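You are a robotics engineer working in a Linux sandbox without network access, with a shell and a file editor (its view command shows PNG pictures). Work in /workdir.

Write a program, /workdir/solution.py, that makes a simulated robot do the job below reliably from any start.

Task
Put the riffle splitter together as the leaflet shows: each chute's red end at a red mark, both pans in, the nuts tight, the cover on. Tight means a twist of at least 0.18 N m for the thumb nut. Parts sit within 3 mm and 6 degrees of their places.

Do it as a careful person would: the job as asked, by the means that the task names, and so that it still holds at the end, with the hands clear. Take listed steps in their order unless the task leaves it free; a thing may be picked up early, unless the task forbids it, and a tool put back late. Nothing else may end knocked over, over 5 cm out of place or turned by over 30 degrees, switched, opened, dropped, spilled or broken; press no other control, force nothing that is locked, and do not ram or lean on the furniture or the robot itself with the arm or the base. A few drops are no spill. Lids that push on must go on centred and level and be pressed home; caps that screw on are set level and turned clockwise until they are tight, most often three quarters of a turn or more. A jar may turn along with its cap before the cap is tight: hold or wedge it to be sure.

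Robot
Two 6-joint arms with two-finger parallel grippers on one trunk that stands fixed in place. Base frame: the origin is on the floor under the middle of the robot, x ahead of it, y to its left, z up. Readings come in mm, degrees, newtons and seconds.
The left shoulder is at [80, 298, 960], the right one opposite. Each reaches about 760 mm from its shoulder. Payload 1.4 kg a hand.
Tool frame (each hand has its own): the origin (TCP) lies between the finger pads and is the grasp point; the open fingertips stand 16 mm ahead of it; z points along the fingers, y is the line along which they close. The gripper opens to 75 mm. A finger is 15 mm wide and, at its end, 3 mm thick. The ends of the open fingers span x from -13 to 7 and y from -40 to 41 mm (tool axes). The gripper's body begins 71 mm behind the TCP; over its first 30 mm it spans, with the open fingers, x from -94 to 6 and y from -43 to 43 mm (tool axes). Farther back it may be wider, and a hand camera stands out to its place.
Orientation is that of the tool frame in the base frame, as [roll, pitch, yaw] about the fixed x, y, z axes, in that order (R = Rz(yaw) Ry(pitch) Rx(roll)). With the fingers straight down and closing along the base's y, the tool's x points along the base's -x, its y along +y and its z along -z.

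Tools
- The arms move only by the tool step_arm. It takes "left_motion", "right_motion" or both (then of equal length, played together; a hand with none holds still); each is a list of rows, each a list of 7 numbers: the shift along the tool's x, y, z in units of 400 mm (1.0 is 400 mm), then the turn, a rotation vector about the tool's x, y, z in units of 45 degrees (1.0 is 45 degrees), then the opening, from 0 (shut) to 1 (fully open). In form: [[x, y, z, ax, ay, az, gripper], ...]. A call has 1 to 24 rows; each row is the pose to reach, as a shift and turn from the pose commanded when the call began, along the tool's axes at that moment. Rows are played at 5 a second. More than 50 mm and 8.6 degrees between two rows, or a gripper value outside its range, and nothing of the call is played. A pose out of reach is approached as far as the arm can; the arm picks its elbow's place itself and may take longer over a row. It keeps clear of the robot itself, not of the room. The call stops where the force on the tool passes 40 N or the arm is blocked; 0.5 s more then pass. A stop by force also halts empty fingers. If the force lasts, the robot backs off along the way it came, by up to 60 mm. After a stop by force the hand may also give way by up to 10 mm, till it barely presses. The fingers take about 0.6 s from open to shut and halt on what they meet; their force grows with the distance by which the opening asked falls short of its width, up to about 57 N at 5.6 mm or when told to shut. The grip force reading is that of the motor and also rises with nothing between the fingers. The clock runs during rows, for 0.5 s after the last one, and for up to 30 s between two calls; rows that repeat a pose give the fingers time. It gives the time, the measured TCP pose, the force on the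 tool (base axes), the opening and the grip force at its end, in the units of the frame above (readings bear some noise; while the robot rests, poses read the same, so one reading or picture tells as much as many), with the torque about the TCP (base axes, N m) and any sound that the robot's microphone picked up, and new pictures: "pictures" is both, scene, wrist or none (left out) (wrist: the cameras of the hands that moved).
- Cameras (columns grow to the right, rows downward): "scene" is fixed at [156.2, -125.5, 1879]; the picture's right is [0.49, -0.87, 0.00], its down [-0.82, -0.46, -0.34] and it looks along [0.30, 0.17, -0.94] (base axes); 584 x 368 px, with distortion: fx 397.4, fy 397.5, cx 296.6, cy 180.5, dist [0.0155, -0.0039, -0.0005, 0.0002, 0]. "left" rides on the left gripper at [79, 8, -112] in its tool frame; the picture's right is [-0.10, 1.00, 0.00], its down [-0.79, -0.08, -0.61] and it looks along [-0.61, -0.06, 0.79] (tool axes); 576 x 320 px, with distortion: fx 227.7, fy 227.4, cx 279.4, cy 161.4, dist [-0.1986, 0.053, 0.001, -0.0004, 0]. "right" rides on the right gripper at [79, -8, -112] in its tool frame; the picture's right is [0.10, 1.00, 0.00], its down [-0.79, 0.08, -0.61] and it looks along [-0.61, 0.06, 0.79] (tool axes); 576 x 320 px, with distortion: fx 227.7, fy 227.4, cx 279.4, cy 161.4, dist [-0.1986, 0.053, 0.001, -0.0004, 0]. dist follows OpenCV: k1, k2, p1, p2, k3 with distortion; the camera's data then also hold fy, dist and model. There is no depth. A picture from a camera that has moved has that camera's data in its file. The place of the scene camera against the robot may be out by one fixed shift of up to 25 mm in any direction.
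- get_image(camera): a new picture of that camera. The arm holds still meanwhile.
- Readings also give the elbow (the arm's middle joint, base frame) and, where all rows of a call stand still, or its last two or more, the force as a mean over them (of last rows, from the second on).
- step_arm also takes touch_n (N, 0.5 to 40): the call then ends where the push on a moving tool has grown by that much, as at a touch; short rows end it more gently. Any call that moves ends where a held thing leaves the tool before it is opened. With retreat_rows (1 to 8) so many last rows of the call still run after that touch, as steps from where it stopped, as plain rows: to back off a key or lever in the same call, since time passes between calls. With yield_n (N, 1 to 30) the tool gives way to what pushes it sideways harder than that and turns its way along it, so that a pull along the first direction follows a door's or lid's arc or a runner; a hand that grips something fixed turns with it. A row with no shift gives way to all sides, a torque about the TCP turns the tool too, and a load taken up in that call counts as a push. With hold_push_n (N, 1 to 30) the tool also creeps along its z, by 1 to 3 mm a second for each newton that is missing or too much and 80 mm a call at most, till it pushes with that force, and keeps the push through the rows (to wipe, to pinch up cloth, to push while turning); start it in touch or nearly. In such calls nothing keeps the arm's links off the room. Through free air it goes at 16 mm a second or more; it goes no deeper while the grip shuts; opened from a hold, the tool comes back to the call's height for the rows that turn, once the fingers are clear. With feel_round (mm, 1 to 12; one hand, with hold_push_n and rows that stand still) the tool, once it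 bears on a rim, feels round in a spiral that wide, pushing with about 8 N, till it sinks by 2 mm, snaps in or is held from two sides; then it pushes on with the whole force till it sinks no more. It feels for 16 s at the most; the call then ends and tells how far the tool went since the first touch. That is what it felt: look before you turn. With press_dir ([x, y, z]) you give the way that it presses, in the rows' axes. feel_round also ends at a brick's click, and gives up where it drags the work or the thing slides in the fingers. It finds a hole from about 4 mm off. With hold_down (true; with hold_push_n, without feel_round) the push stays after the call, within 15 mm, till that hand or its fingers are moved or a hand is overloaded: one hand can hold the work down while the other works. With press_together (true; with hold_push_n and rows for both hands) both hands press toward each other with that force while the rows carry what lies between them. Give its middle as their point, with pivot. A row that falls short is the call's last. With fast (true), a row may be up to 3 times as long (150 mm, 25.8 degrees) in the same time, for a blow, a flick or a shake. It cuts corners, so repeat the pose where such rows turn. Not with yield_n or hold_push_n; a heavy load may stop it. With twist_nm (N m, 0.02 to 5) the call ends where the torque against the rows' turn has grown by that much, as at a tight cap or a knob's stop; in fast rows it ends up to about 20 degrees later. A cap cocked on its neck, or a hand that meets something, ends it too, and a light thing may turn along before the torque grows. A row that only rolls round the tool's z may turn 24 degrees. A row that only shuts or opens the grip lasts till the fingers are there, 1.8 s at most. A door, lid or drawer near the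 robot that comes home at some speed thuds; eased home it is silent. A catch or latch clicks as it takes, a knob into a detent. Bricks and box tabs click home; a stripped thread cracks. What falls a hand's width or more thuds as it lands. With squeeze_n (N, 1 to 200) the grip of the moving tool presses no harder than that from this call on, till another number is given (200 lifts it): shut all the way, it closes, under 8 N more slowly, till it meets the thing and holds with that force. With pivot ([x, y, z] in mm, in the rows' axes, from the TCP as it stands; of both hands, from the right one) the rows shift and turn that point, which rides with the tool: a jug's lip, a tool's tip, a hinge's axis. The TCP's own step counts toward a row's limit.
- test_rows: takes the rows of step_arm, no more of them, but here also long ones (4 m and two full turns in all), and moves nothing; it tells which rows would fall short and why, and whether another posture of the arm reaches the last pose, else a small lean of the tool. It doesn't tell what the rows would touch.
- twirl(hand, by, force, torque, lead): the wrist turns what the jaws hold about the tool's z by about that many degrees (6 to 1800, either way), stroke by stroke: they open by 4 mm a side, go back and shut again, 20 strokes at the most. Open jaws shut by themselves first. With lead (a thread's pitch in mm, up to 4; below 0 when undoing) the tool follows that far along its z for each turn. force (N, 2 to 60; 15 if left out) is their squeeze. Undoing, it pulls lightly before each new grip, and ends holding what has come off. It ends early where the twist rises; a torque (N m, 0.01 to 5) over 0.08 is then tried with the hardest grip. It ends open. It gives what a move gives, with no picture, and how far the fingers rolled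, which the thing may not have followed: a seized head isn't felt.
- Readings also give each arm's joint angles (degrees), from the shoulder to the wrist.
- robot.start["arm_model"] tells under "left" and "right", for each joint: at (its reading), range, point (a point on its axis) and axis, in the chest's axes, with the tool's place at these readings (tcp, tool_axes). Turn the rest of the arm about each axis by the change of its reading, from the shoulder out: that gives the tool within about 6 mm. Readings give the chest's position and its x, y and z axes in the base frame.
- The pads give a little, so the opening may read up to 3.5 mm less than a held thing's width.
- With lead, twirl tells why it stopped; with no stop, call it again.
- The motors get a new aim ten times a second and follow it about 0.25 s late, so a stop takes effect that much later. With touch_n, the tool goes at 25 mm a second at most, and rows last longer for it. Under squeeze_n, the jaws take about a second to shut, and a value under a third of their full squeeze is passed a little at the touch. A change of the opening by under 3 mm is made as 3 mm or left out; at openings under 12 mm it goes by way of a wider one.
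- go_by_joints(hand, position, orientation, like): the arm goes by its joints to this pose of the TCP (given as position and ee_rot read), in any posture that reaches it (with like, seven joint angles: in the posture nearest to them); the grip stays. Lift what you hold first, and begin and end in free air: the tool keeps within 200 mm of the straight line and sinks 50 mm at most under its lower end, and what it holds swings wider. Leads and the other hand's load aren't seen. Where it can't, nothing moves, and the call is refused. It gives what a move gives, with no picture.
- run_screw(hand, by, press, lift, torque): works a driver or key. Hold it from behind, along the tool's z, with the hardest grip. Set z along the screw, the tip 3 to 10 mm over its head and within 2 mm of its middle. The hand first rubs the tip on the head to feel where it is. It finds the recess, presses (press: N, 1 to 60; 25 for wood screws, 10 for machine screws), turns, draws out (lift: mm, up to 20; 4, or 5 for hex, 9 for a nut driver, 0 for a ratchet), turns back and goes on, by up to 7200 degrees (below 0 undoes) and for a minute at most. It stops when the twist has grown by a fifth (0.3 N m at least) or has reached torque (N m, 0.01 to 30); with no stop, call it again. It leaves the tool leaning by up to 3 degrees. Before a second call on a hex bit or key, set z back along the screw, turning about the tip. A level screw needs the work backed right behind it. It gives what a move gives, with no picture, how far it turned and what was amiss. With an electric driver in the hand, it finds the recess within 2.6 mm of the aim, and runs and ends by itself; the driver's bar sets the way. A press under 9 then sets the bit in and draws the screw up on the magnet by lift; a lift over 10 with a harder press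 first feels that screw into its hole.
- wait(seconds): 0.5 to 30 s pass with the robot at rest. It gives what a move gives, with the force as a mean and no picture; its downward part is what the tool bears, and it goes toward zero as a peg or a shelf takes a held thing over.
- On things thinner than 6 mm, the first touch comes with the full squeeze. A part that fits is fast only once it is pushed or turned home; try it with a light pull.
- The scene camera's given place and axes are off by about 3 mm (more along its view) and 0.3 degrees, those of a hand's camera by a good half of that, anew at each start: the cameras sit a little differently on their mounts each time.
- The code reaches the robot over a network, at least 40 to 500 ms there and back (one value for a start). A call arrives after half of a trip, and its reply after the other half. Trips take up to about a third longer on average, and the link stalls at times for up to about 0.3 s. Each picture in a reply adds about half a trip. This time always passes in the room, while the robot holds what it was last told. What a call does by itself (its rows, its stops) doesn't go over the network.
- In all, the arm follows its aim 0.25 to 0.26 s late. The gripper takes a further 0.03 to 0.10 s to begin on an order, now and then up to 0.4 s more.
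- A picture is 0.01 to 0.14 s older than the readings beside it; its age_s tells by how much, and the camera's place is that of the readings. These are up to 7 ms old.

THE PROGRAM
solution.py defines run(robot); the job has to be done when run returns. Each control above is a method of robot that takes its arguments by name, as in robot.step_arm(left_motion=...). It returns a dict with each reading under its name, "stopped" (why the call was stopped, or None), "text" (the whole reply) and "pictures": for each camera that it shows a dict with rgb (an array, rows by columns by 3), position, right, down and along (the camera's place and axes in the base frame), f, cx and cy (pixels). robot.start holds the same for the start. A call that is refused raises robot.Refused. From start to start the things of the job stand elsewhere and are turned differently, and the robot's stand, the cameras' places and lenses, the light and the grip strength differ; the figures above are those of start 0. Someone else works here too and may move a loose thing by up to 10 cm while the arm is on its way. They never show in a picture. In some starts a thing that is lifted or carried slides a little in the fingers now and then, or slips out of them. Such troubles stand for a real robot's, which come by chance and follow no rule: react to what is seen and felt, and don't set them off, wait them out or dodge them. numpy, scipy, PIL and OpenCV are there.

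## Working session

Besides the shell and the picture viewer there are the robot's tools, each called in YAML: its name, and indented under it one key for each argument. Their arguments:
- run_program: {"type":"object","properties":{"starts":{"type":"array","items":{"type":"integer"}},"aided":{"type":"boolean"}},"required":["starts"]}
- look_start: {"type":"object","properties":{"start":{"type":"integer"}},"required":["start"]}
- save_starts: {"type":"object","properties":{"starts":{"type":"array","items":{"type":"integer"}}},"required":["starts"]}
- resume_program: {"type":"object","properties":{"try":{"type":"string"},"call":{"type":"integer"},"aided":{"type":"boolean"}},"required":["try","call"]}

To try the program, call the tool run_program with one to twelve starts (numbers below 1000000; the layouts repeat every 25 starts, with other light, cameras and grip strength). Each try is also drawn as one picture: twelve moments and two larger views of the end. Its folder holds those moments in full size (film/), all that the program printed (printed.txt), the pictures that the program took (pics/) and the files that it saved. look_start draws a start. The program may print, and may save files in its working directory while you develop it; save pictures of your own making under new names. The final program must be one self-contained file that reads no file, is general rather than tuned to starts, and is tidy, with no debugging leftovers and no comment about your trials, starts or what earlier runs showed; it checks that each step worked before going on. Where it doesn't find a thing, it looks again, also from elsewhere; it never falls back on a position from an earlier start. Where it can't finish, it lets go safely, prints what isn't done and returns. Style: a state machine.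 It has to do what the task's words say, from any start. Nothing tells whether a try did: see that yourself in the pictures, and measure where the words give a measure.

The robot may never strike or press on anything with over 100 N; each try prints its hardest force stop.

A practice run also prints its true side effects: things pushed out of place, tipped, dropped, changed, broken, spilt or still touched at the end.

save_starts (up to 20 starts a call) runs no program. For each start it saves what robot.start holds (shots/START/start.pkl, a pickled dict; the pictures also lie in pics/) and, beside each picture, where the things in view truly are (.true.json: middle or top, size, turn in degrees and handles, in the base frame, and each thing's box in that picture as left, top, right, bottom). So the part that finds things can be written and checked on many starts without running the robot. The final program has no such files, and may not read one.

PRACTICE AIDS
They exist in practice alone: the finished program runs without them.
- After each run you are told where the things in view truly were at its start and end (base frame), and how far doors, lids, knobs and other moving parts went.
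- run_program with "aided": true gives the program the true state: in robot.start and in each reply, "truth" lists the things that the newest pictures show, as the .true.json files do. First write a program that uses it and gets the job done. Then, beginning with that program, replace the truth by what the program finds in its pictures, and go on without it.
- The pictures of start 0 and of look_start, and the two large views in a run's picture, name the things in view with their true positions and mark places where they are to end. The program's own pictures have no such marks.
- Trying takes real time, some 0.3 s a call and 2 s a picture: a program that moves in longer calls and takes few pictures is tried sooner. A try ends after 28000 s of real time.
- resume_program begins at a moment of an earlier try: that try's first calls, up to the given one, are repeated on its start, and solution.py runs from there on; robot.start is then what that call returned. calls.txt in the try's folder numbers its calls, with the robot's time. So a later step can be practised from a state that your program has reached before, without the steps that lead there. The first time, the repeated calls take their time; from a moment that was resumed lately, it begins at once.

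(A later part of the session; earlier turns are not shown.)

```bash
cd /workdir && cat src/h_arm.py
```

```text
# ---------------------------------------------------------------- moving an arm
# Friction keeps each joint behind its command by about PLAY, so commands lead the wanted angles by that much.

PLAY = np.array([.3, 1.2, .78, .6, .62, .56])
PLAY_PER_MM = np.array([0, .0035, .002, .002, 0, 0])        # it grows as the arm stretches
ROUGH = np.array([.1, .22, .32, .28, .13, .14])             # and varies by this much from move to move
JOINT_SETS = [np.array(chosen, bool) for chosen in product((0, 1), repeat=6)][1:]
DETOURS = ((30, 0, 0), (55, 0, 0), (100, 0, 0), (45, 25, 0), (70, 45, 0), (130, 70, 0), (20, 70, 0), (190, 130, 0),
           (25, 0, 70), (25, 0, -70), (40, 30, 120), (40, 30, -120))                  # up, back, to the left
FULL_WIDTH = 75.0


class Trouble(Exception):
    """A step did not work out; the scene has to be looked at again."""


def read_pose(reply, side):
    T = shift(*reply[side + '_position'])
    T[:3, :3] = Rotation.from_euler('xyz', reply[side + '_ee_rot'], degrees=True).as_matrix()
    return T


def camera_pose(picture):
    T = shift(*picture['position'])
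    T[:3, :3] = Rotation.from_matrix(np.array([picture['right'], picture['down'], picture['along']]).T).as_matrix()
    return T


def blend(A, B, share):
    return nudge(A, gap(A, B) * share)


def eased(count):
    """Shares of a way that starts briskly and ends slowly."""
    t = np.arange(1, count + 1) / count
    return t * (1 + t - t * t) if count > 2 else t


class Friction:
    """Learns by how much each joint trails its command: a sag, and a play against the way it last moved."""

    def __init__(self, sign):
        self.sign, self.mean, self.cov = sign, np.zeros((6, 2)), np.eye(2) * ROUGH[:, None, None] ** 2

    def lag(self, q, heading):
        points = chain(self.sign, q)[2]
        stretch = np.linalg.norm((points[5] - points[0])[:2]) - 373
        return self.mean[:, 0] + heading * (PLAY + PLAY_PER_MM * max(stretch, -100) + self.mean[:, 1])

    def doubt(self, sag, play=0.0):
        self.cov += spread(sag, play) * ROUGH[:, None, None] ** 2

    def learn(self, q, moved, heading, command):
        far = 0.3 + min(np.linalg.norm(moved) / 60, 0.6)
        self.doubt(far, far)
        miss = command - q - self.lag(q, heading)
        h = np.c_[np.ones(6), heading]
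        pull = np.einsum('jab,jb->ja', self.cov, h)
        noise = (ROUGH * (0.25 + np.minimum(np.abs(moved) / 6, 1))) ** 2
        gain = pull * (((moved * heading > 0.03) | (miss * heading > 0)) / (np.sum(pull * h, 1) + noise))[:, None]
        self.mean += gain * miss[:, None]
        self.mean[:, 1] = np.clip(self.mean[:, 1], -0.5 * PLAY, PLAY)
        self.cov -= gain[:, :, None] * pull[:, None, :]


class Arm(Limb):
    def __init__(self, robot, belief, side):
        self.robot, self.side = robot, side
        mount = inv(read_pose(robot.start, side)) @ camera_pose(robot.start['pictures'][side])
        super().__init__(belief, 1 if side == 'left' else -1, mount)
        self.heading, self.friction, self.chance = np.zeros(6), Friction(self.sign), np.random.default_rng(0)
        self.take(robot.start)
        self.command, self.opening = self.q.copy(), self.width
        self.parked, self.fixed, self.grip = False, False, None

    # -- talking to the robot

    def take(self, reply):
        q = joints_for(self.sign, read_pose(reply, self.side))
        listed = np.array(reply[self.side + '_joint angles'], float)[[0, 1, 3, 4, 5, 6]]
        self.read(q if np.abs(q - listed).max() < 1 else listed, self.heading)
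        self.width, self.reply = reply[self.side + '_width'], reply
        self.picture = (reply.get('pictures') or {}).get(self.side)

    def view(self):
        picture = self.picture or self.robot.get_image(camera=self.side)['pictures'][self.side]
        self.picture = None
        return View(picture, self.mount(), self.width)

    def send(self, commands, openings=None, look=False, **options):
        """Plays joint commands, one a row."""
        openings = np.broadcast_to(self.opening if openings is None else openings, len(commands))
        rows, last = [], self.command
        for command, opening in zip(np.clip(commands, LIMITS[:, 0] + 1, LIMITS[:, 1] - 1), openings):
            step = gap(chain(self.sign, last)[0], chain(self.sign, command)[0])
            count = int(max(np.linalg.norm(step[:3]) / 44, np.linalg.norm(step[3:]) / 7.6)) + 1
            rows += [(q, opening) for q in np.linspace(last, command, count + 1)[1:]]
            last = command
        while rows:
            batch, rows = rows[:24], rows[24:]
            back, motion = inv(chain(self.sign, self.command)[0]), []
            for q, opening in batch:
                T = back @ chain(self.sign, q)[0]
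                motion.append(np.r_[T[:3, 3] / 400, rotvec(T) / 45, np.clip(opening / FULL_WIDTH, 0, 1)].tolist())
            if look and not rows:
                options['pictures'] = 'wrist'
            reply = self.robot.step_arm(**{self.side + '_motion': motion}, **options)
            self.command, self.opening = batch[-1][0], float(batch[-1][1])
            self.take(reply)
            if reply['stopped'] or any('out of reach' in key for key in reply):
                self.command = self.q.copy()
                self.friction.doubt(3)
                raise Trouble('the %s arm stopped: %s' % (self.side, reply['stopped'] or 'out of reach'))

    def follow(self, path, free=True, **options):
        """Leads the joints through the readings of path; free says that nothing is touched at its end."""
        at, command, commands, first = self.q, self.command, [], np.zeros(6)
        for q in path:
            moving = np.abs(q - at) > 0.03
            self.heading = np.where(moving, np.sign(q - at), self.heading)
            first = np.where((first == 0) & moving, self.heading, first) if len(commands) < 3 else first
            command, at = np.where(moving, q + self.friction.lag(q, self.heading), command), np.where(moving, q, at)
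            commands.append(command)
        before, taut = self.q, self.q + self.friction.lag(self.q, 0.8 * first)
        taut = np.where(first * (taut - self.command) > 0, taut, self.command)
        self.send([taut] + commands + commands[-1:], **options)
        if free:
            self.friction.learn(self.q, self.q - before, self.heading, self.command)

    def fingers(self, opening, **options):
        self.send([self.command], opening, **options)

    # -- what the hand may meet

    def load(self):
        return next((part for part in self.belief.parts if part.holder is self), None)

    def gripping(self):
        """Whether the shut fingers are as far apart as the grip is wide."""
        return max(0.9, self.grip.width - 4.5) < self.width < self.grip.width + 2.5

    def pieces(self, pose, width):
        load = self.load()
        return hand_pieces(self.sign, pose, width) + ([(load.shape, pose @ load.pose)] if load else [])

    def obstacles(self, *without):
        others = [piece for arm in self.belief.limbs if arm is not self for piece in arm.pieces(arm.where(), arm.width)]
        parts = [(part.shape, part.where()) for part in self.belief.parts if part not in without and not isinstance(part.holder, Limb)]
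        return others + parts + self.belief.walls + self.belief.unknown

    def room(self, poses):
        return joint_room(self.joints(poses))

    # -- long ways

    def leg(self, a, b, pace):
        """Readings from a to b, about pace mm apart."""
        way = gap(self.where(a), self.where(b))
        count = int(max(np.linalg.norm(way[:3]), 5 * np.linalg.norm(way[3:]), 4 * np.abs(b - a).max()) / pace) + 1
        return [a + (b - a) * share for share in eased(count)]

    def waypoints(self, goal):
        """Readings to choose a way from, and for each the end (0 or 1) that it is a short step from."""
        nodes, ends = [self.q, goal], [-1, -1]
        for end in (0, 1):
            pose = self.where(nodes[end])
            home = unit([*(np.array([60, 300 * self.sign]) - pose[:2, 3]), 0])
            for up, back, aside in DETOURS:
                nodes.append(self.joints(shift(*(home * back + up * EZ + aside * EY)) @ pose))
                ends.append(end)
        for share, rise in self.chance.uniform((0, 20), (1, 200), (70, 2)):
            between = self.where(self.q + (goal - self.q) * share)
            nodes.append(self.joints(nudge(between, self.chance.normal((-rise / 2, 0, rise, 0, 0, 0), (50, 40, 0, 5, 10, 12)))))
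            ends.append(-1)
        keep = [i for i, q in enumerate(nodes) if i < 2 or joint_room(q) > 1.5]
        return np.array([nodes[i] for i in keep]), np.array(ends)[keep]

    def route(self, goal, width):
        """Readings along the shortest way to goal that keeps clear of everything."""
        obstacles, width = self.obstacles(), max(width, self.width)

        def room(q, enough):
            return clearance(self.pieces(self.where(q), width), obstacles, enough)

        def clear(a, b, margin):
            steps = self.leg(a, b, 16)[:-1]
            return all(room(q, margin) >= margin for q in steps[2::4] + steps[::4] + steps[1::2])

        for wanted in (22, 14, 14, 8, 8):
            nodes, ends = self.waypoints(goal)
            rooms = np.array([room(q, wanted) for q in nodes])
            margins = np.full((len(nodes), len(nodes)), float(wanted))
            for end in (0, 1):
                margins[end, ends == end] = margins[ends == end, end] = min(rooms[end], 14) - 3
            if np.abs(goal - self.q).max() < 8:
                margins[0, 1] = min(*rooms[:2], 14) - 3
            costs = np.linalg.norm((nodes[:, None] - nodes) * (7, 6, 5, 4, 3, 3), axis=2) + 40
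            costs[np.minimum.outer(rooms, rooms) < margins] = 0
            known = set()
            for _ in range(120):
                onward = dijkstra(costs.T, indices=1, return_predecessors=True)[1]
                if onward[0] < 0:
                    break
                legs = [(0, onward[0])]
                while legs[-1][1] != 1:
                    legs.append((legs[-1][1], onward[legs[-1][1]]))
                for i, j in set(legs) - known:
                    if not clear(nodes[i], nodes[j], margins[i, j]):
                        costs[i, j] = 0
                        break
                    known.add((i, j))
                else:
                    return [q for i, j in legs for q in self.leg(nodes[i], nodes[j], 36)]
        raise Trouble('no free way for the %s arm' % self.side)

    def viewpoint(self, point, yaw, lean, distance):
        """The free pose that points the fingers at point most nearly in this way."""
        obstacles = self.obstacles()
        options = product(range(-90, 91, 15), range(0, 56, 8), (1, 1.3, 1.7, 2.2))
        for y, l, k in sorted(options, key=lambda o: abs(o[0] - yaw) / 30 + abs(o[1] - lean) / 15 + 2 * o[2]):
            pose = hold(point, y, l) @ shift(z=-k * distance)
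            if self.room(pose) > 4 and clearance(self.pieces(pose, self.width), obstacles, 28) >= 28:
                return pose
        raise Trouble('no place for the %s camera' % self.side)

    def travel(self, pose, opening=None, look=False):
        if self.room(pose) < 0:
            raise Trouble("out of the %s arm's reach" % self.side)
        path = self.route(self.joints(pose), opening or 0)
        self.parked = False
        self.follow(path, openings=opening, look=look)

    def park(self):
        if not self.parked:
            self.travel(hold((250, 420 * self.sign, 250), 0, 0))
            self.parked = True

    # -- short ways

    def glide(self, goal, pace=6, **options):
        """Goes straight to goal, about pace mm a row, or as far as the arm reaches."""
        here = self.where()
        way = gap(here, goal)
        count = int(max(np.linalg.norm(way[:3]), np.linalg.norm(way[3:]) * 4) / pace) + 1
        path = list(takewhile(lambda q: joint_room(q) > 0, (self.joints(blend(here, goal, s)) for s in eased(count))))
        self.follow(path or [self.q], **options)

    def rise(self, height, **options):
        """Goes straight up, drawing back only as far as the reach demands."""
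        here = self.where()
        home = unit([*(np.array([60, 300 * self.sign]) - here[:2, 3]), 0])
        goals = [shift(*(home * back + height * EZ)) @ here for back in (0, 3, 6, 10, 15, 25)]
        self.glide(next((goal for goal in goals if self.room(goal) > 1), goals[0]), 8, **options)


class Guide:
    """Steers a pose that rides on the tool, or on the part in it, to goals that are given on another part."""

    def __init__(self, arm, carrier, point, base, tolerance):
        self.arm, self.carrier, self.point, self.base, self.tolerance = arm, carrier, point, base, np.array(tolerance)

    def where(self):
        return inv(self.base.where()) @ self.carrier.where() @ self.point

    def tool(self, goal):
        return self.base.where() @ goal @ inv(self.carrier.where() @ self.point) @ self.arm.where()

    def miss(self, goal):
        """The way to goal, along the goal's axes."""
        return gap(inv(goal) @ self.where(), np.eye(4))

    def steer(self, goal, **options):
        """One short step to goal, made with those joints that promise to end nearest to it."""
        arm = self.arm
        _, axes, points = chain(arm.sign, arm.q + arm.hidden())
        local = inv(self.base.where() @ goal) @ shift(z=-arm.belief.height)
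        rates = twists(axes @ local[:3, :3].T, apply(local, points) - (inv(goal) @ self.where())[:3, 3]) / self.tolerance[:, None]
        wanted, best = self.miss(goal) / self.tolerance, (np.inf, np.zeros(6))
        for chosen in JOINT_SETS:
            step, part = np.zeros(6), rates[:, chosen]
            step[chosen] = np.linalg.solve(part.T @ part + 0.02 * np.eye(chosen.sum()), part.T @ wanted)
            scatter = ROUGH * np.where(step * arm.heading > 0, 0.3, 0.7) * chosen
            cost = np.sum((wanted - rates @ step) ** 2) + np.sum((rates * scatter) ** 2)
            if cost < best[0] and joint_room(arm.q + step) > 0:
                best = cost, step
        arm.follow(arm.leg(arm.q, arm.q + best[1], 2.5), **options)

    def settle(self, goal, slack, tries=5):
        """Steers until each part of the miss is within slack."""
        for _ in range(tries):
            if np.all(np.abs(self.miss(goal)) < slack):
                break
            self.steer(goal)

    def trace(self, goals, **options):
        """Passes through goals, one a row."""
        path = [self.arm.joints(self.tool(goal)) for goal in goals]
        self.arm.follow([q for q in path if joint_room(q) > 0] or [self.arm.q], **options)
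```

```bash
cd /workdir && cat src/i_plan.py src/m_job.py
```

```text
# ---------------------------------------------------------------- choosing the next move
# A seat is a place on the frame; poses are the ways in which a part may lie in it. A move takes a part
# with one arm and grip to a goal: one of a seat's poses, or (with no seat) a place on the bench from
# which it can be taken anew. A pan may be set down short of its seat by along, and is then pushed home.


class Seat:
    def __init__(self, name, kind, poses):
        self.name, self.kind, self.poses = name, kind, poses


Move = namedtuple('Move', 'cost part arm grip seat goal along')
Push = namedtuple('Push', 'cost arm tip place tools')    # the fingertips' leading edge, its goal on the frame, the tool's way
HOVER = 36.0
PAN_SHORT = 78.0
PUSH_OPENING = 6.0
RELEASE = 14.0        # by which the fingers open to let go of a fitted part


def leaflet_steps(far_first):
    """The seats in the leaflet's order; those of one step may be filled in any order."""
    chutes = [[Seat('chute %d' % (i + 1), 'chute', [flat(0, SLOT_PITCH * (4.5 - i), SLOT_FLOOR, 180 * (i % 2))])
               for i in range(first, 10, 2)] for first in ((0, 1) if far_first else (1, 0))]
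    pans = [Seat(name, 'pan', [flat(k * BAY_X, 0, PLATE_TOP, yaw) for yaw in (0, 180)]) for name, k in (('far pan', 1), ('near pan', -1))]
    nuts = [Seat(name, 'nut', [flat(0, k * STUD_Y, NUT_LOOSE, yaw) for yaw in range(0, 360, 15)])
            for name, k in (('left nut', 1), ('right nut', -1))]
    hopper, cover = (Seat(kind, kind, [flat(0, 0, z, yaw) for yaw in (0, 180)]) for kind, z in (('hopper', SHELF_TOP), ('cover', COVER_SEAT)))
    return [pans[:1], pans[1:], *chutes, [hopper], nuts[:1], nuts[1:], [cover]]


def grip_end(goal, grip):
    """1 if the hand is at the left end of a part that lies at goal on the frame, else -1."""
    return 1 if (goal @ grip.pose)[1, 3] > goal[1, 3] else -1


def pan_slope(along):
    """The slope of a pan with its front in the bay and its bottom on the bay's end rim."""
    return np.degrees((RIM_TOP - PLATE_TOP) / (PAN_END + 89 - along)) if along > 2 else 0.0


def way_in(kind, goal, end, along):
    """Poses on the frame that a part passes on its way to goal; it is let go in the last one."""
    if kind == 'chute':
        return [shift(3, goal[1, 3], 126) @ ry(-10) @ shift(0, -goal[1, 3], -SLOT_FLOOR + 5) @ goal, shift(z=14) @ goal]
    if kind == 'pan':
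        front = goal[:3, 3] - end * PAN_END * EY
        return [shift(*front) @ shift(x * np.sign(goal[0, 3]), end * y, z) @ rx(end * slope) @ shift(*-front) @ goal
                for x, y, z, slope in ((10, max(along, 9), 30, 8), (0, max(along, 9), 0, 8), (0, along, 0, pan_slope(along)))]
    return [shift(z=HOVER) @ goal, goal]


def strain(room, least):
    """The cost of leaving the joints this little room; infinite below least."""
    return np.where(room < least, np.inf, np.clip(9 - room, 0, None) ** 2 / 18)


class Planner:
    """Finds the cheapest move that brings a loose part to, or nearer to, one of some seats."""

    def __init__(self, arms, frame, bench, failures, lenient=False):
        self.arms, self.frame, self.bench, self.failures = arms, frame, bench, failures
        self.belief, self.known = frame.belief, {}
        self.grips = {kind: grips + [arm.grip._replace(pose=inv(arm.load().pose)) for arm in arms if arm.load() and arm.load().kind == kind]
                      for kind, grips in GRIPS.items()}
        self.movable = [part for part in self.belief.parts if lenient and part.holder is None and part is not frame]

    def squeeze(self, arm, tool, opening, part, fingers=True):
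        """The cost of how near the hand comes to things other than part; infinite if too near to one that has to stay."""
        key = (arm, (tool * 100).round().astype(int).tobytes(), opening, part)
            pieces = hand_pieces(arm.sign, tool, opening)
            fixed = [(other.shape, other.where()) for other in self.belief.parts if other is not part and other not in self.movable]
            body = clearance(pieces[2:], self.belief.walls + fixed, 16)
            tips = clearance(pieces[:2], self.belief.walls + fixed, 7) if fingers and body > 4 else 7
            self.known[key] = (np.inf if body < 4 or tips < 1.5 else
                               (16 - body) ** 2 / 50 + (7 - tips) ** 2 / 15 + 3 * len(self.in_the_way(pieces, part)))

    def in_the_way(self, pieces, part):
        return [other for other in self.movable if other is not part and clearance(pieces, [(other.shape, other.where())], 4) < 4]

    def reach_costs(self, arm, poses, grips):
        """Costs, as far as the joints go, of each grip on a part at each of these poses."""
        tools = poses[:, None] @ np.array([grip.pose for grip in grips])
        room = np.minimum(arm.room(tools), arm.room(shift(z=HOVER) @ tools) + 1)
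        return strain(room, 2) + [grip.cost for grip in grips]

    def room_cost(self, arm, part, pose, grip):
        return sum(self.squeeze(arm, shift(z=z) @ pose @ grip.pose, grip.opening, part) / share for z, share in ((0, 1), (HOVER, 3)))

    def takes(self, part):
        """Ways (cost, arm, index of the grip) in which the joints could take a part, cheapest first."""
        grips = GRIPS[part.kind]
        if part.holder in self.arms:
            return [(0.0, part.holder, len(grips))]
        costs = [(cost + self.failures[part, arm, id(grip)] + 0.3 * self.failures[part], arm, i) for arm in self.arms
                 for i, (grip, cost) in enumerate(zip(grips, self.reach_costs(arm, part.where()[None], grips)[0])) if cost < np.inf]
        return sorted(costs, key=lambda way: way[0])

    def take_cost(self, arm, part, grip):
        return 0.0 if part.holder is arm else self.room_cost(arm, part, part.where(), grip)

    def fits(self, seats):
        """Moves without a part, by arm and index of the grip, in which the joints could fill these seats."""
        kind, found = seats[0].kind, defaultdict(list)
        for seat, along in product(seats, (0.0, PAN_SHORT) if kind == 'pan' else (0.0,)):
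            for goal, arm, end in product(seat.poses, self.arms, (1, -1)):
                chosen = [(i, grip) for i, grip in enumerate(self.grips[kind]) if grip.fitting and grip_end(goal, grip) == end]
                if not chosen:
                    continue
                poses = self.frame.where() @ np.array(way_in(kind, goal, end, along))
                costs = strain(arm.room(poses[:, None] @ np.array([grip.pose for _, grip in chosen])).min(0), 3)
                for (i, grip), cost in zip(chosen, costs + along / 50 + 0.3 * self.failures[seat.name]):
                    if cost < np.inf:
                        found[arm, i].append(Move(cost, None, arm, grip, seat, goal, along))
        return {key: sorted(moves, key=lambda move: move.cost) for key, moves in found.items()}

    def fit_cost(self, move, part):
        end = grip_end(move.goal, move.grip)
        cost = max(self.squeeze(move.arm, self.frame.where() @ pose @ move.grip.pose, move.grip.width + RELEASE, part, part.kind != 'chute')
                   for pose in way_in(part.kind, move.goal, end, move.along)[1:])
        if move.along and cost < np.inf:
            push = self.pushes(part, move.goal, end, move.along)
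            cost += push.cost / 4 if push else np.inf
        return cost

    def pushes(self, pan, goal, end, along):
        """The best way to push a pan home, by the outside of its rear wall or the inside of its front wall, or None."""
        key = (pan, goal[0, 3], end, along)
            walls = ([(end * PAN_END, roll, 33) for roll in (30, 40, 50, 60)]
                     + [(end * (5 - PAN_END), roll, 38) for roll in (-10, 0, 10)])
            ways = []
            for arm, yaw, lean, (y, roll, z), x in product(self.arms, range(-30, 31, 10), range(0, 33, 8), walls, (0, 9)):
                tool = hold((0, 0, 0), end * yaw, lean, -end * roll)
                tips = apply(tool, corners_of((-8, 6.5), (-6, 6), (FINGERTIP,)))
                lead = tips[end * tips[:, 1] < (end * tips[:, 1]).min() + 1].mean(0)
                place = shift(goal[0, 3] + x * np.sign(goal[0, 3]), y, z)
                poses = np.array([self.frame.where() @ place @ shift(*(end * back * EY - lead)) @ tool for back in (-6, 20, along + 12)])
                cost = strain(arm.room(poses).min(), 3) + abs(yaw) / 60 + x / 20
                ways += [Push(cost, arm, inv(tool) @ shift(*lead), place, poses)] * bool(cost < np.inf)
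            ways = [way._replace(cost=way.cost + max(self.squeeze(way.arm, pose, PUSH_OPENING, pan) for pose in way.tools)) for way in ways]
            self.known[key] = min((way for way in ways if way.cost < np.inf), key=lambda way: way.cost, default=None)

    def direct(self, parts, fits):
        options = sorted(((cost + move.cost, part, move) for part in parts for cost, arm, i in self.takes(part)
                          for move in fits.get((arm, i), ())), key=lambda option: option[0])
        best = None
        for cost, part, move in options:
            if best and cost > best.cost:
                break
            cost += self.take_cost(move.arm, part, move.grip)
            cost += self.fit_cost(move, part) if cost < np.inf else 0
            if cost < (best.cost if best else np.inf):
                best = move._replace(cost=cost, part=part)
        return best

    def spots(self, part, others):
        """Upright poses on the bench with free room round them, and their costs."""
        x, y = self.bench.half
        places = apply(self.bench.pose, corners_of(np.arange(30 - x, x, 28), np.arange(30 - y, y, 35), (0,)))
        near = np.min([shape.distance(apply(inv(pose), places + 4 * EZ)) for shape, pose in others], axis=0)
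        places = places[near > part.shape.high[:2].min() + 16]
        yaws = (0,) if part.kind == 'nut' else range(0, 360, 20)
        poses = np.array([flat(*place, yaw) for place in places for yaw in yaws])
        corners = corners_of(*zip(part.shape.low, part.shape.high))
        edge = self.bench.inside(corners @ poses[:, :3, :3].transpose(0, 2, 1) + poses[:, None, :3, 3]).min(1)
        way = sum(np.linalg.norm(poses[:, :2, 3] - other.where()[:2, 3], axis=1) for other in (part, self.frame))
        keep = edge > 14
        return poses[keep], (way / 400 + np.clip(45 - edge, 0, None) / 20)[keep]

    def staged(self, part, fits, keep_out=()):
        """A move to a place on the bench from which one of fits can take the part; with no fits, to any place."""
        grips = self.grips[part.kind]
        others = [*self.belief.walls, *keep_out] + [(other.shape, other.where()) for other in self.belief.parts if other is not part]
        firsts = [(cost + self.take_cost(arm, part, grips[i]), arm, i) for cost, arm, i in self.takes(part)]
        seconds = [(min((move.cost + self.fit_cost(move, part) for move in moves[:8]), default=np.inf), *key)
                   for key, moves in fits.items()] if fits else firsts
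        poses, costs = self.spots(part, others)
        tables = []
        for ways in (firsts, seconds):
            ways = [way for way in ways if way[0] < np.inf]
            if not ways or not len(poses):
                return None
            tables.append((ways, np.hstack([cost + self.reach_costs(arm, poses, grips[i:i + 1]) for cost, arm, i in ways])))
        costs = costs + sum(table.min(1) for _, table in tables)
        best = None
        for n in np.argsort(costs)[:400]:
            if costs[n] >= (best.cost - 0.5 if best else np.inf):
                break
            room = clearance([(part.shape, shift(z=26) @ poses[n])], [(s, shift(z=26) @ T) for s, T in others], 26)
            if room < 13:
                continue
            chosen = [min(((table[n, k] - table[n].min() + self.room_cost(ways[k][1], part, poses[n], grips[ways[k][2]]), k)
                           for k in np.argsort(table[n])[:8] if table[n, k] < np.inf)) for ways, table in tables]
            cost = costs[n] + (26 - room) / 10 + chosen[0][0] + chosen[1][0]
            if cost < (best.cost if best else np.inf):
                _, arm, i = tables[0][0][chosen[0][1]]
                best = Move(cost, part, arm, grips[i], None, poses[n], 0.0)
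        return best

    def choose(self, seats, parts):
        fits = self.fits(seats)
        best = self.direct(parts, fits)
        if not fits or best and best.cost < 5:
            return best
        parts = sorted(parts, key=lambda part: min((way[0] for way in self.takes(part)), default=np.inf))
        move = next(filter(None, (self.staged(part, fits) for part in parts)), None)
        return move if move and not (best and best.cost < move.cost + 1.5) else best

    def clearing(self, seats, parts):
        """A move that takes a loose part out of the way of one that brings a part to these seats."""
        lenient = Planner(self.arms, self.frame, self.bench, self.failures, lenient=True)
        move = lenient.choose(seats, parts)
        if not move:
            return None
        poses, end = [move.part.where(), shift(z=HOVER) @ move.part.where()], grip_end(move.goal, move.grip)
        poses += list(self.frame.where() @ way_in(move.part.kind, move.goal, end, move.along)) if move.seat else [move.goal]
        hand = [piece for pose in poses for piece in hand_pieces(move.arm.sign, pose @ move.grip.pose, move.grip.opening)]
        if move.along:
            push = lenient.pushes(move.part, move.goal, end, move.along)
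            hand += [piece for tool in push.tools for piece in hand_pieces(push.arm.sign, tool, PUSH_OPENING)]
        return next(filter(None, (self.staged(part, None, hand) for part in lenient.in_the_way(hand, move.part))), None)

    def next_move(self, seats, spare):
        """The next move toward filling one of seats; an empty spare seat may serve to pass a part from arm to arm."""
        held = [arm.load() for arm in self.arms if arm.load()]
        if held:
            return held[0].kind == seats[0].kind and self.choose(seats, held) or self.staged(held[0], None)
        parts = [part for part in self.belief.parts if part.kind == seats[0].kind and part.seat in (None, *spare)]
        loose = [part for part in parts if not part.seat]
        return (self.choose(seats, parts) or self.clearing(seats, parts)
                or (self.choose(spare, loose) if spare and loose == parts else None))


# ---------------------------------------------------------------- the job as a state machine

State = Enum('State', 'SURVEY SEARCH CHOOSE TAKE SET_DOWN FIT PUSH CHECK TIGHTEN INSPECT RECOVER FINISH')
MOST_TROUBLES = 30


class Job(Hands):
    """Each state is a method that does one step and returns the next state."""

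    def __init__(self, robot):
        super().__init__(robot)
        self.steps, self.move, self.lost = leaflet_steps(True), None, None
        self.tight, self.failures, self.troubles = set(), Counter(), []

    def run(self):
        state = State.SURVEY
        while state:
            note('==', state.name)  # DEV
            dump_job(self, state)  # DEV
            try:
                state = getattr(self, 'do_' + state.name.lower())()
            except (Trouble, self.robot.Refused) as trouble:
                note('TROUBLE', trouble)  # DEV
                self.troubles.append(str(trouble))
                state = State.RECOVER if len(self.troubles) < MOST_TROUBLES else State.FINISH

    # -- the state of the work

    def occupant(self, seat):
        return next((part for part in self.belief.parts if part.seat is seat), None)

    def open_seats(self):
        """The empty seats of the first step that is not complete."""
        return next(filter(None, ([seat for seat in step if not self.occupant(seat)] for step in self.steps)), [])

    def slack_nuts(self):
        return [nut for nut in self.parts('nut') if nut.seat and nut not in self.tight]

    def offset(self, part):
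        """How far a part lies from its seat, along the frame's axes."""
        return min((gap(pose, part.pose) for pose in part.seat.poses), key=lambda way: abs(way[5]))

    def seated(self, part):
        offset = np.abs(self.offset(part))
        note('  seat', part.seat.name, self.offset(part).round(1), part.shown, part.match)  # DEV
        if part.kind == 'nut':
            return part.match > 0.25 and offset[:2].max() < 3 and part.pose[2, 3] < NUT_LOOSE + 3
        return part.match > 0.25 and np.all(offset < (3, 3, 2.5, 4, 5, 4))

    def planner(self):
        return Planner(self.arms, self.frame, self.bench, self.failures)

    # -- the states

    def do_survey(self):
        self.survey()
        self.steps = leaflet_steps(self.label_votes > 0)
        return State.SEARCH if self.missing() else State.CHOOSE

    def do_search(self):
        """Looks for missing parts: where one was lost, and then all over the bench."""
        self.wary(True)
        if self.lost:
            (arm, place), self.lost = self.lost, None
            self.use(arm)
            for yaw, lean in ((0, 8), (-40, 16), (40, 16)):
                if self.missing():
                    self.review(arm, self.look_at(arm, place * (1, 1, 0), yaw, lean, 130), toppled=True)
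        for arm in sorted(self.arms, key=lambda arm: (arm.sign > 0) != bool({'chute', 'pan'} & set(self.missing()))):
            self.sweep(arm, SIDE_VIEWS[::-1], toppled=True)
        self.wary(False)
        note('missing', self.missing())  # DEV
        return State.CHOOSE

    def do_choose(self):
        seats, self.move = self.open_seats(), None
        if self.slack_nuts() and not any(arm.load() for arm in self.arms):
            return State.TIGHTEN
        if not seats:
            return State.INSPECT
        spare = self.steps[1] if seats[0] in self.steps[0] else []
        self.move = move = self.planner().next_move(seats, spare)
        if not move:
            self.troubles.append('no way to fill the seat of the %s' % seats[0].name)
            self.failures['plans'] += 1
            return State.SEARCH if self.failures['plans'] < 3 else State.FINISH
        note('MOVE', move.part.kind, move.part.where()[:3, 3].round(), move.arm.side, 'to', move.seat.name if move.seat else move.goal[:2, 3].round(), 'cost', round(move.cost, 1), 'lean', round(np.degrees(np.arcsin(-move.grip.pose[2, 0]))), 'along', move.along)  # DEV
        return State.TAKE if not move.arm.load() else State.FIT if move.seat else State.SET_DOWN

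    def do_take(self):
        self.take(self.move.part, self.move.arm, self.move.grip)
        return State.FIT if self.move.seat else State.SET_DOWN

    def do_set_down(self):
        self.set_down(self.move)
        return State.CHOOSE

    def do_fit(self):
        move = self.move
        getattr(self, 'fit_' + move.part.kind)(move)
        move.part.seat = move.seat
        return State.CHECK

    def do_check(self):
        """Looks whether the part has come to rest in its seat; a pan that is only short of it is pushed."""
        move = self.move
        self.look(next(arm for arm in self.arms if arm.picture) if any(arm.picture for arm in self.arms) else move.arm)
        if self.seated(move.part):
            return State.CHOOSE
        offset = self.offset(move.part)
        self.failures[move.part] += not move.along
        if move.part.kind == 'pan' and move.part.match > 0.25 and abs(offset[1]) > 2 and self.failures['push', move.part] < 3:
            return State.PUSH
        move.part.seat = None
        raise Trouble('the %s is not in its seat' % move.seat.name)

    def do_push(self):
        pan, goal = self.move.part, self.move.goal
        self.failures['push', pan] += 1
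        end = int(np.sign(pan.pose[1, 3]))
        push = self.planner().pushes(pan, goal, end, abs(pan.pose[1, 3]))
        if not push:
            pan.seat = None
            raise Trouble('there is no room to push the pan')
        note('push', push.arm.side, push.cost, push.place[:3, 3])  # DEV
        self.push_pan(pan, goal, end, push)
        return State.CHECK

    def do_tighten(self):
        nut = self.slack_nuts()[0]
        Wrench(self, nut).tighten()
        self.tight.add(nut)
        return State.CHOOSE

    def do_inspect(self):
        return State.FINISH

    def do_recover(self):
        """Gets the hands clear after a trouble, and notes what has been dropped and what has failed."""
        move, self.move = self.move, None
        if move:
            self.failures[move.part] += 1
            self.failures[move.part, move.arm, id(move.grip)] += 2
            self.failures[move.seat and move.seat.name] += 1
        for arm in self.arms:
            load = arm.load()
            if load and not arm.gripping():
                self.lost = arm, load.where()[:3, 3]
                self.belief.parts.remove(load)
            if not arm.load() and arm.opening < 1 < arm.width:
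                arm.fingers(arm.width + RELEASE, squeeze_n=UNLIMITED)
            if not arm.parked and clearance(arm.pieces(arm.where(), arm.width), arm.obstacles(), 12) < 12:
                arm.rise(HOVER)
        if not all(arm.fixed for arm in self.arms) or not self.belief.walls:
            return State.SURVEY
        return State.SEARCH if self.missing() and not any(arm.load() for arm in self.arms) else State.CHOOSE

    def do_finish(self):
        """Puts down what is held, takes the hands clear and tells what is not done."""
        for arm in self.arms:
            with suppress(Trouble, self.robot.Refused):
                move = arm.load() and self.planner().staged(arm.load(), None)
                if move:
                    self.set_down(move)
            with suppress(Trouble, self.robot.Refused):
                arm.park()
        undone = ['the %s is not in place' % seat.name for step in self.steps for seat in step if not self.occupant(seat)]
        undone += ['the %s is not tight' % nut.seat.name for nut in self.slack_nuts()]
        print('Not done: %s. Last trouble: %s.' % ('; '.join(undone), self.troubles[-1]) if undone else 'The splitter is assembled.')


def run(robot):
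    Job(robot).run()
```

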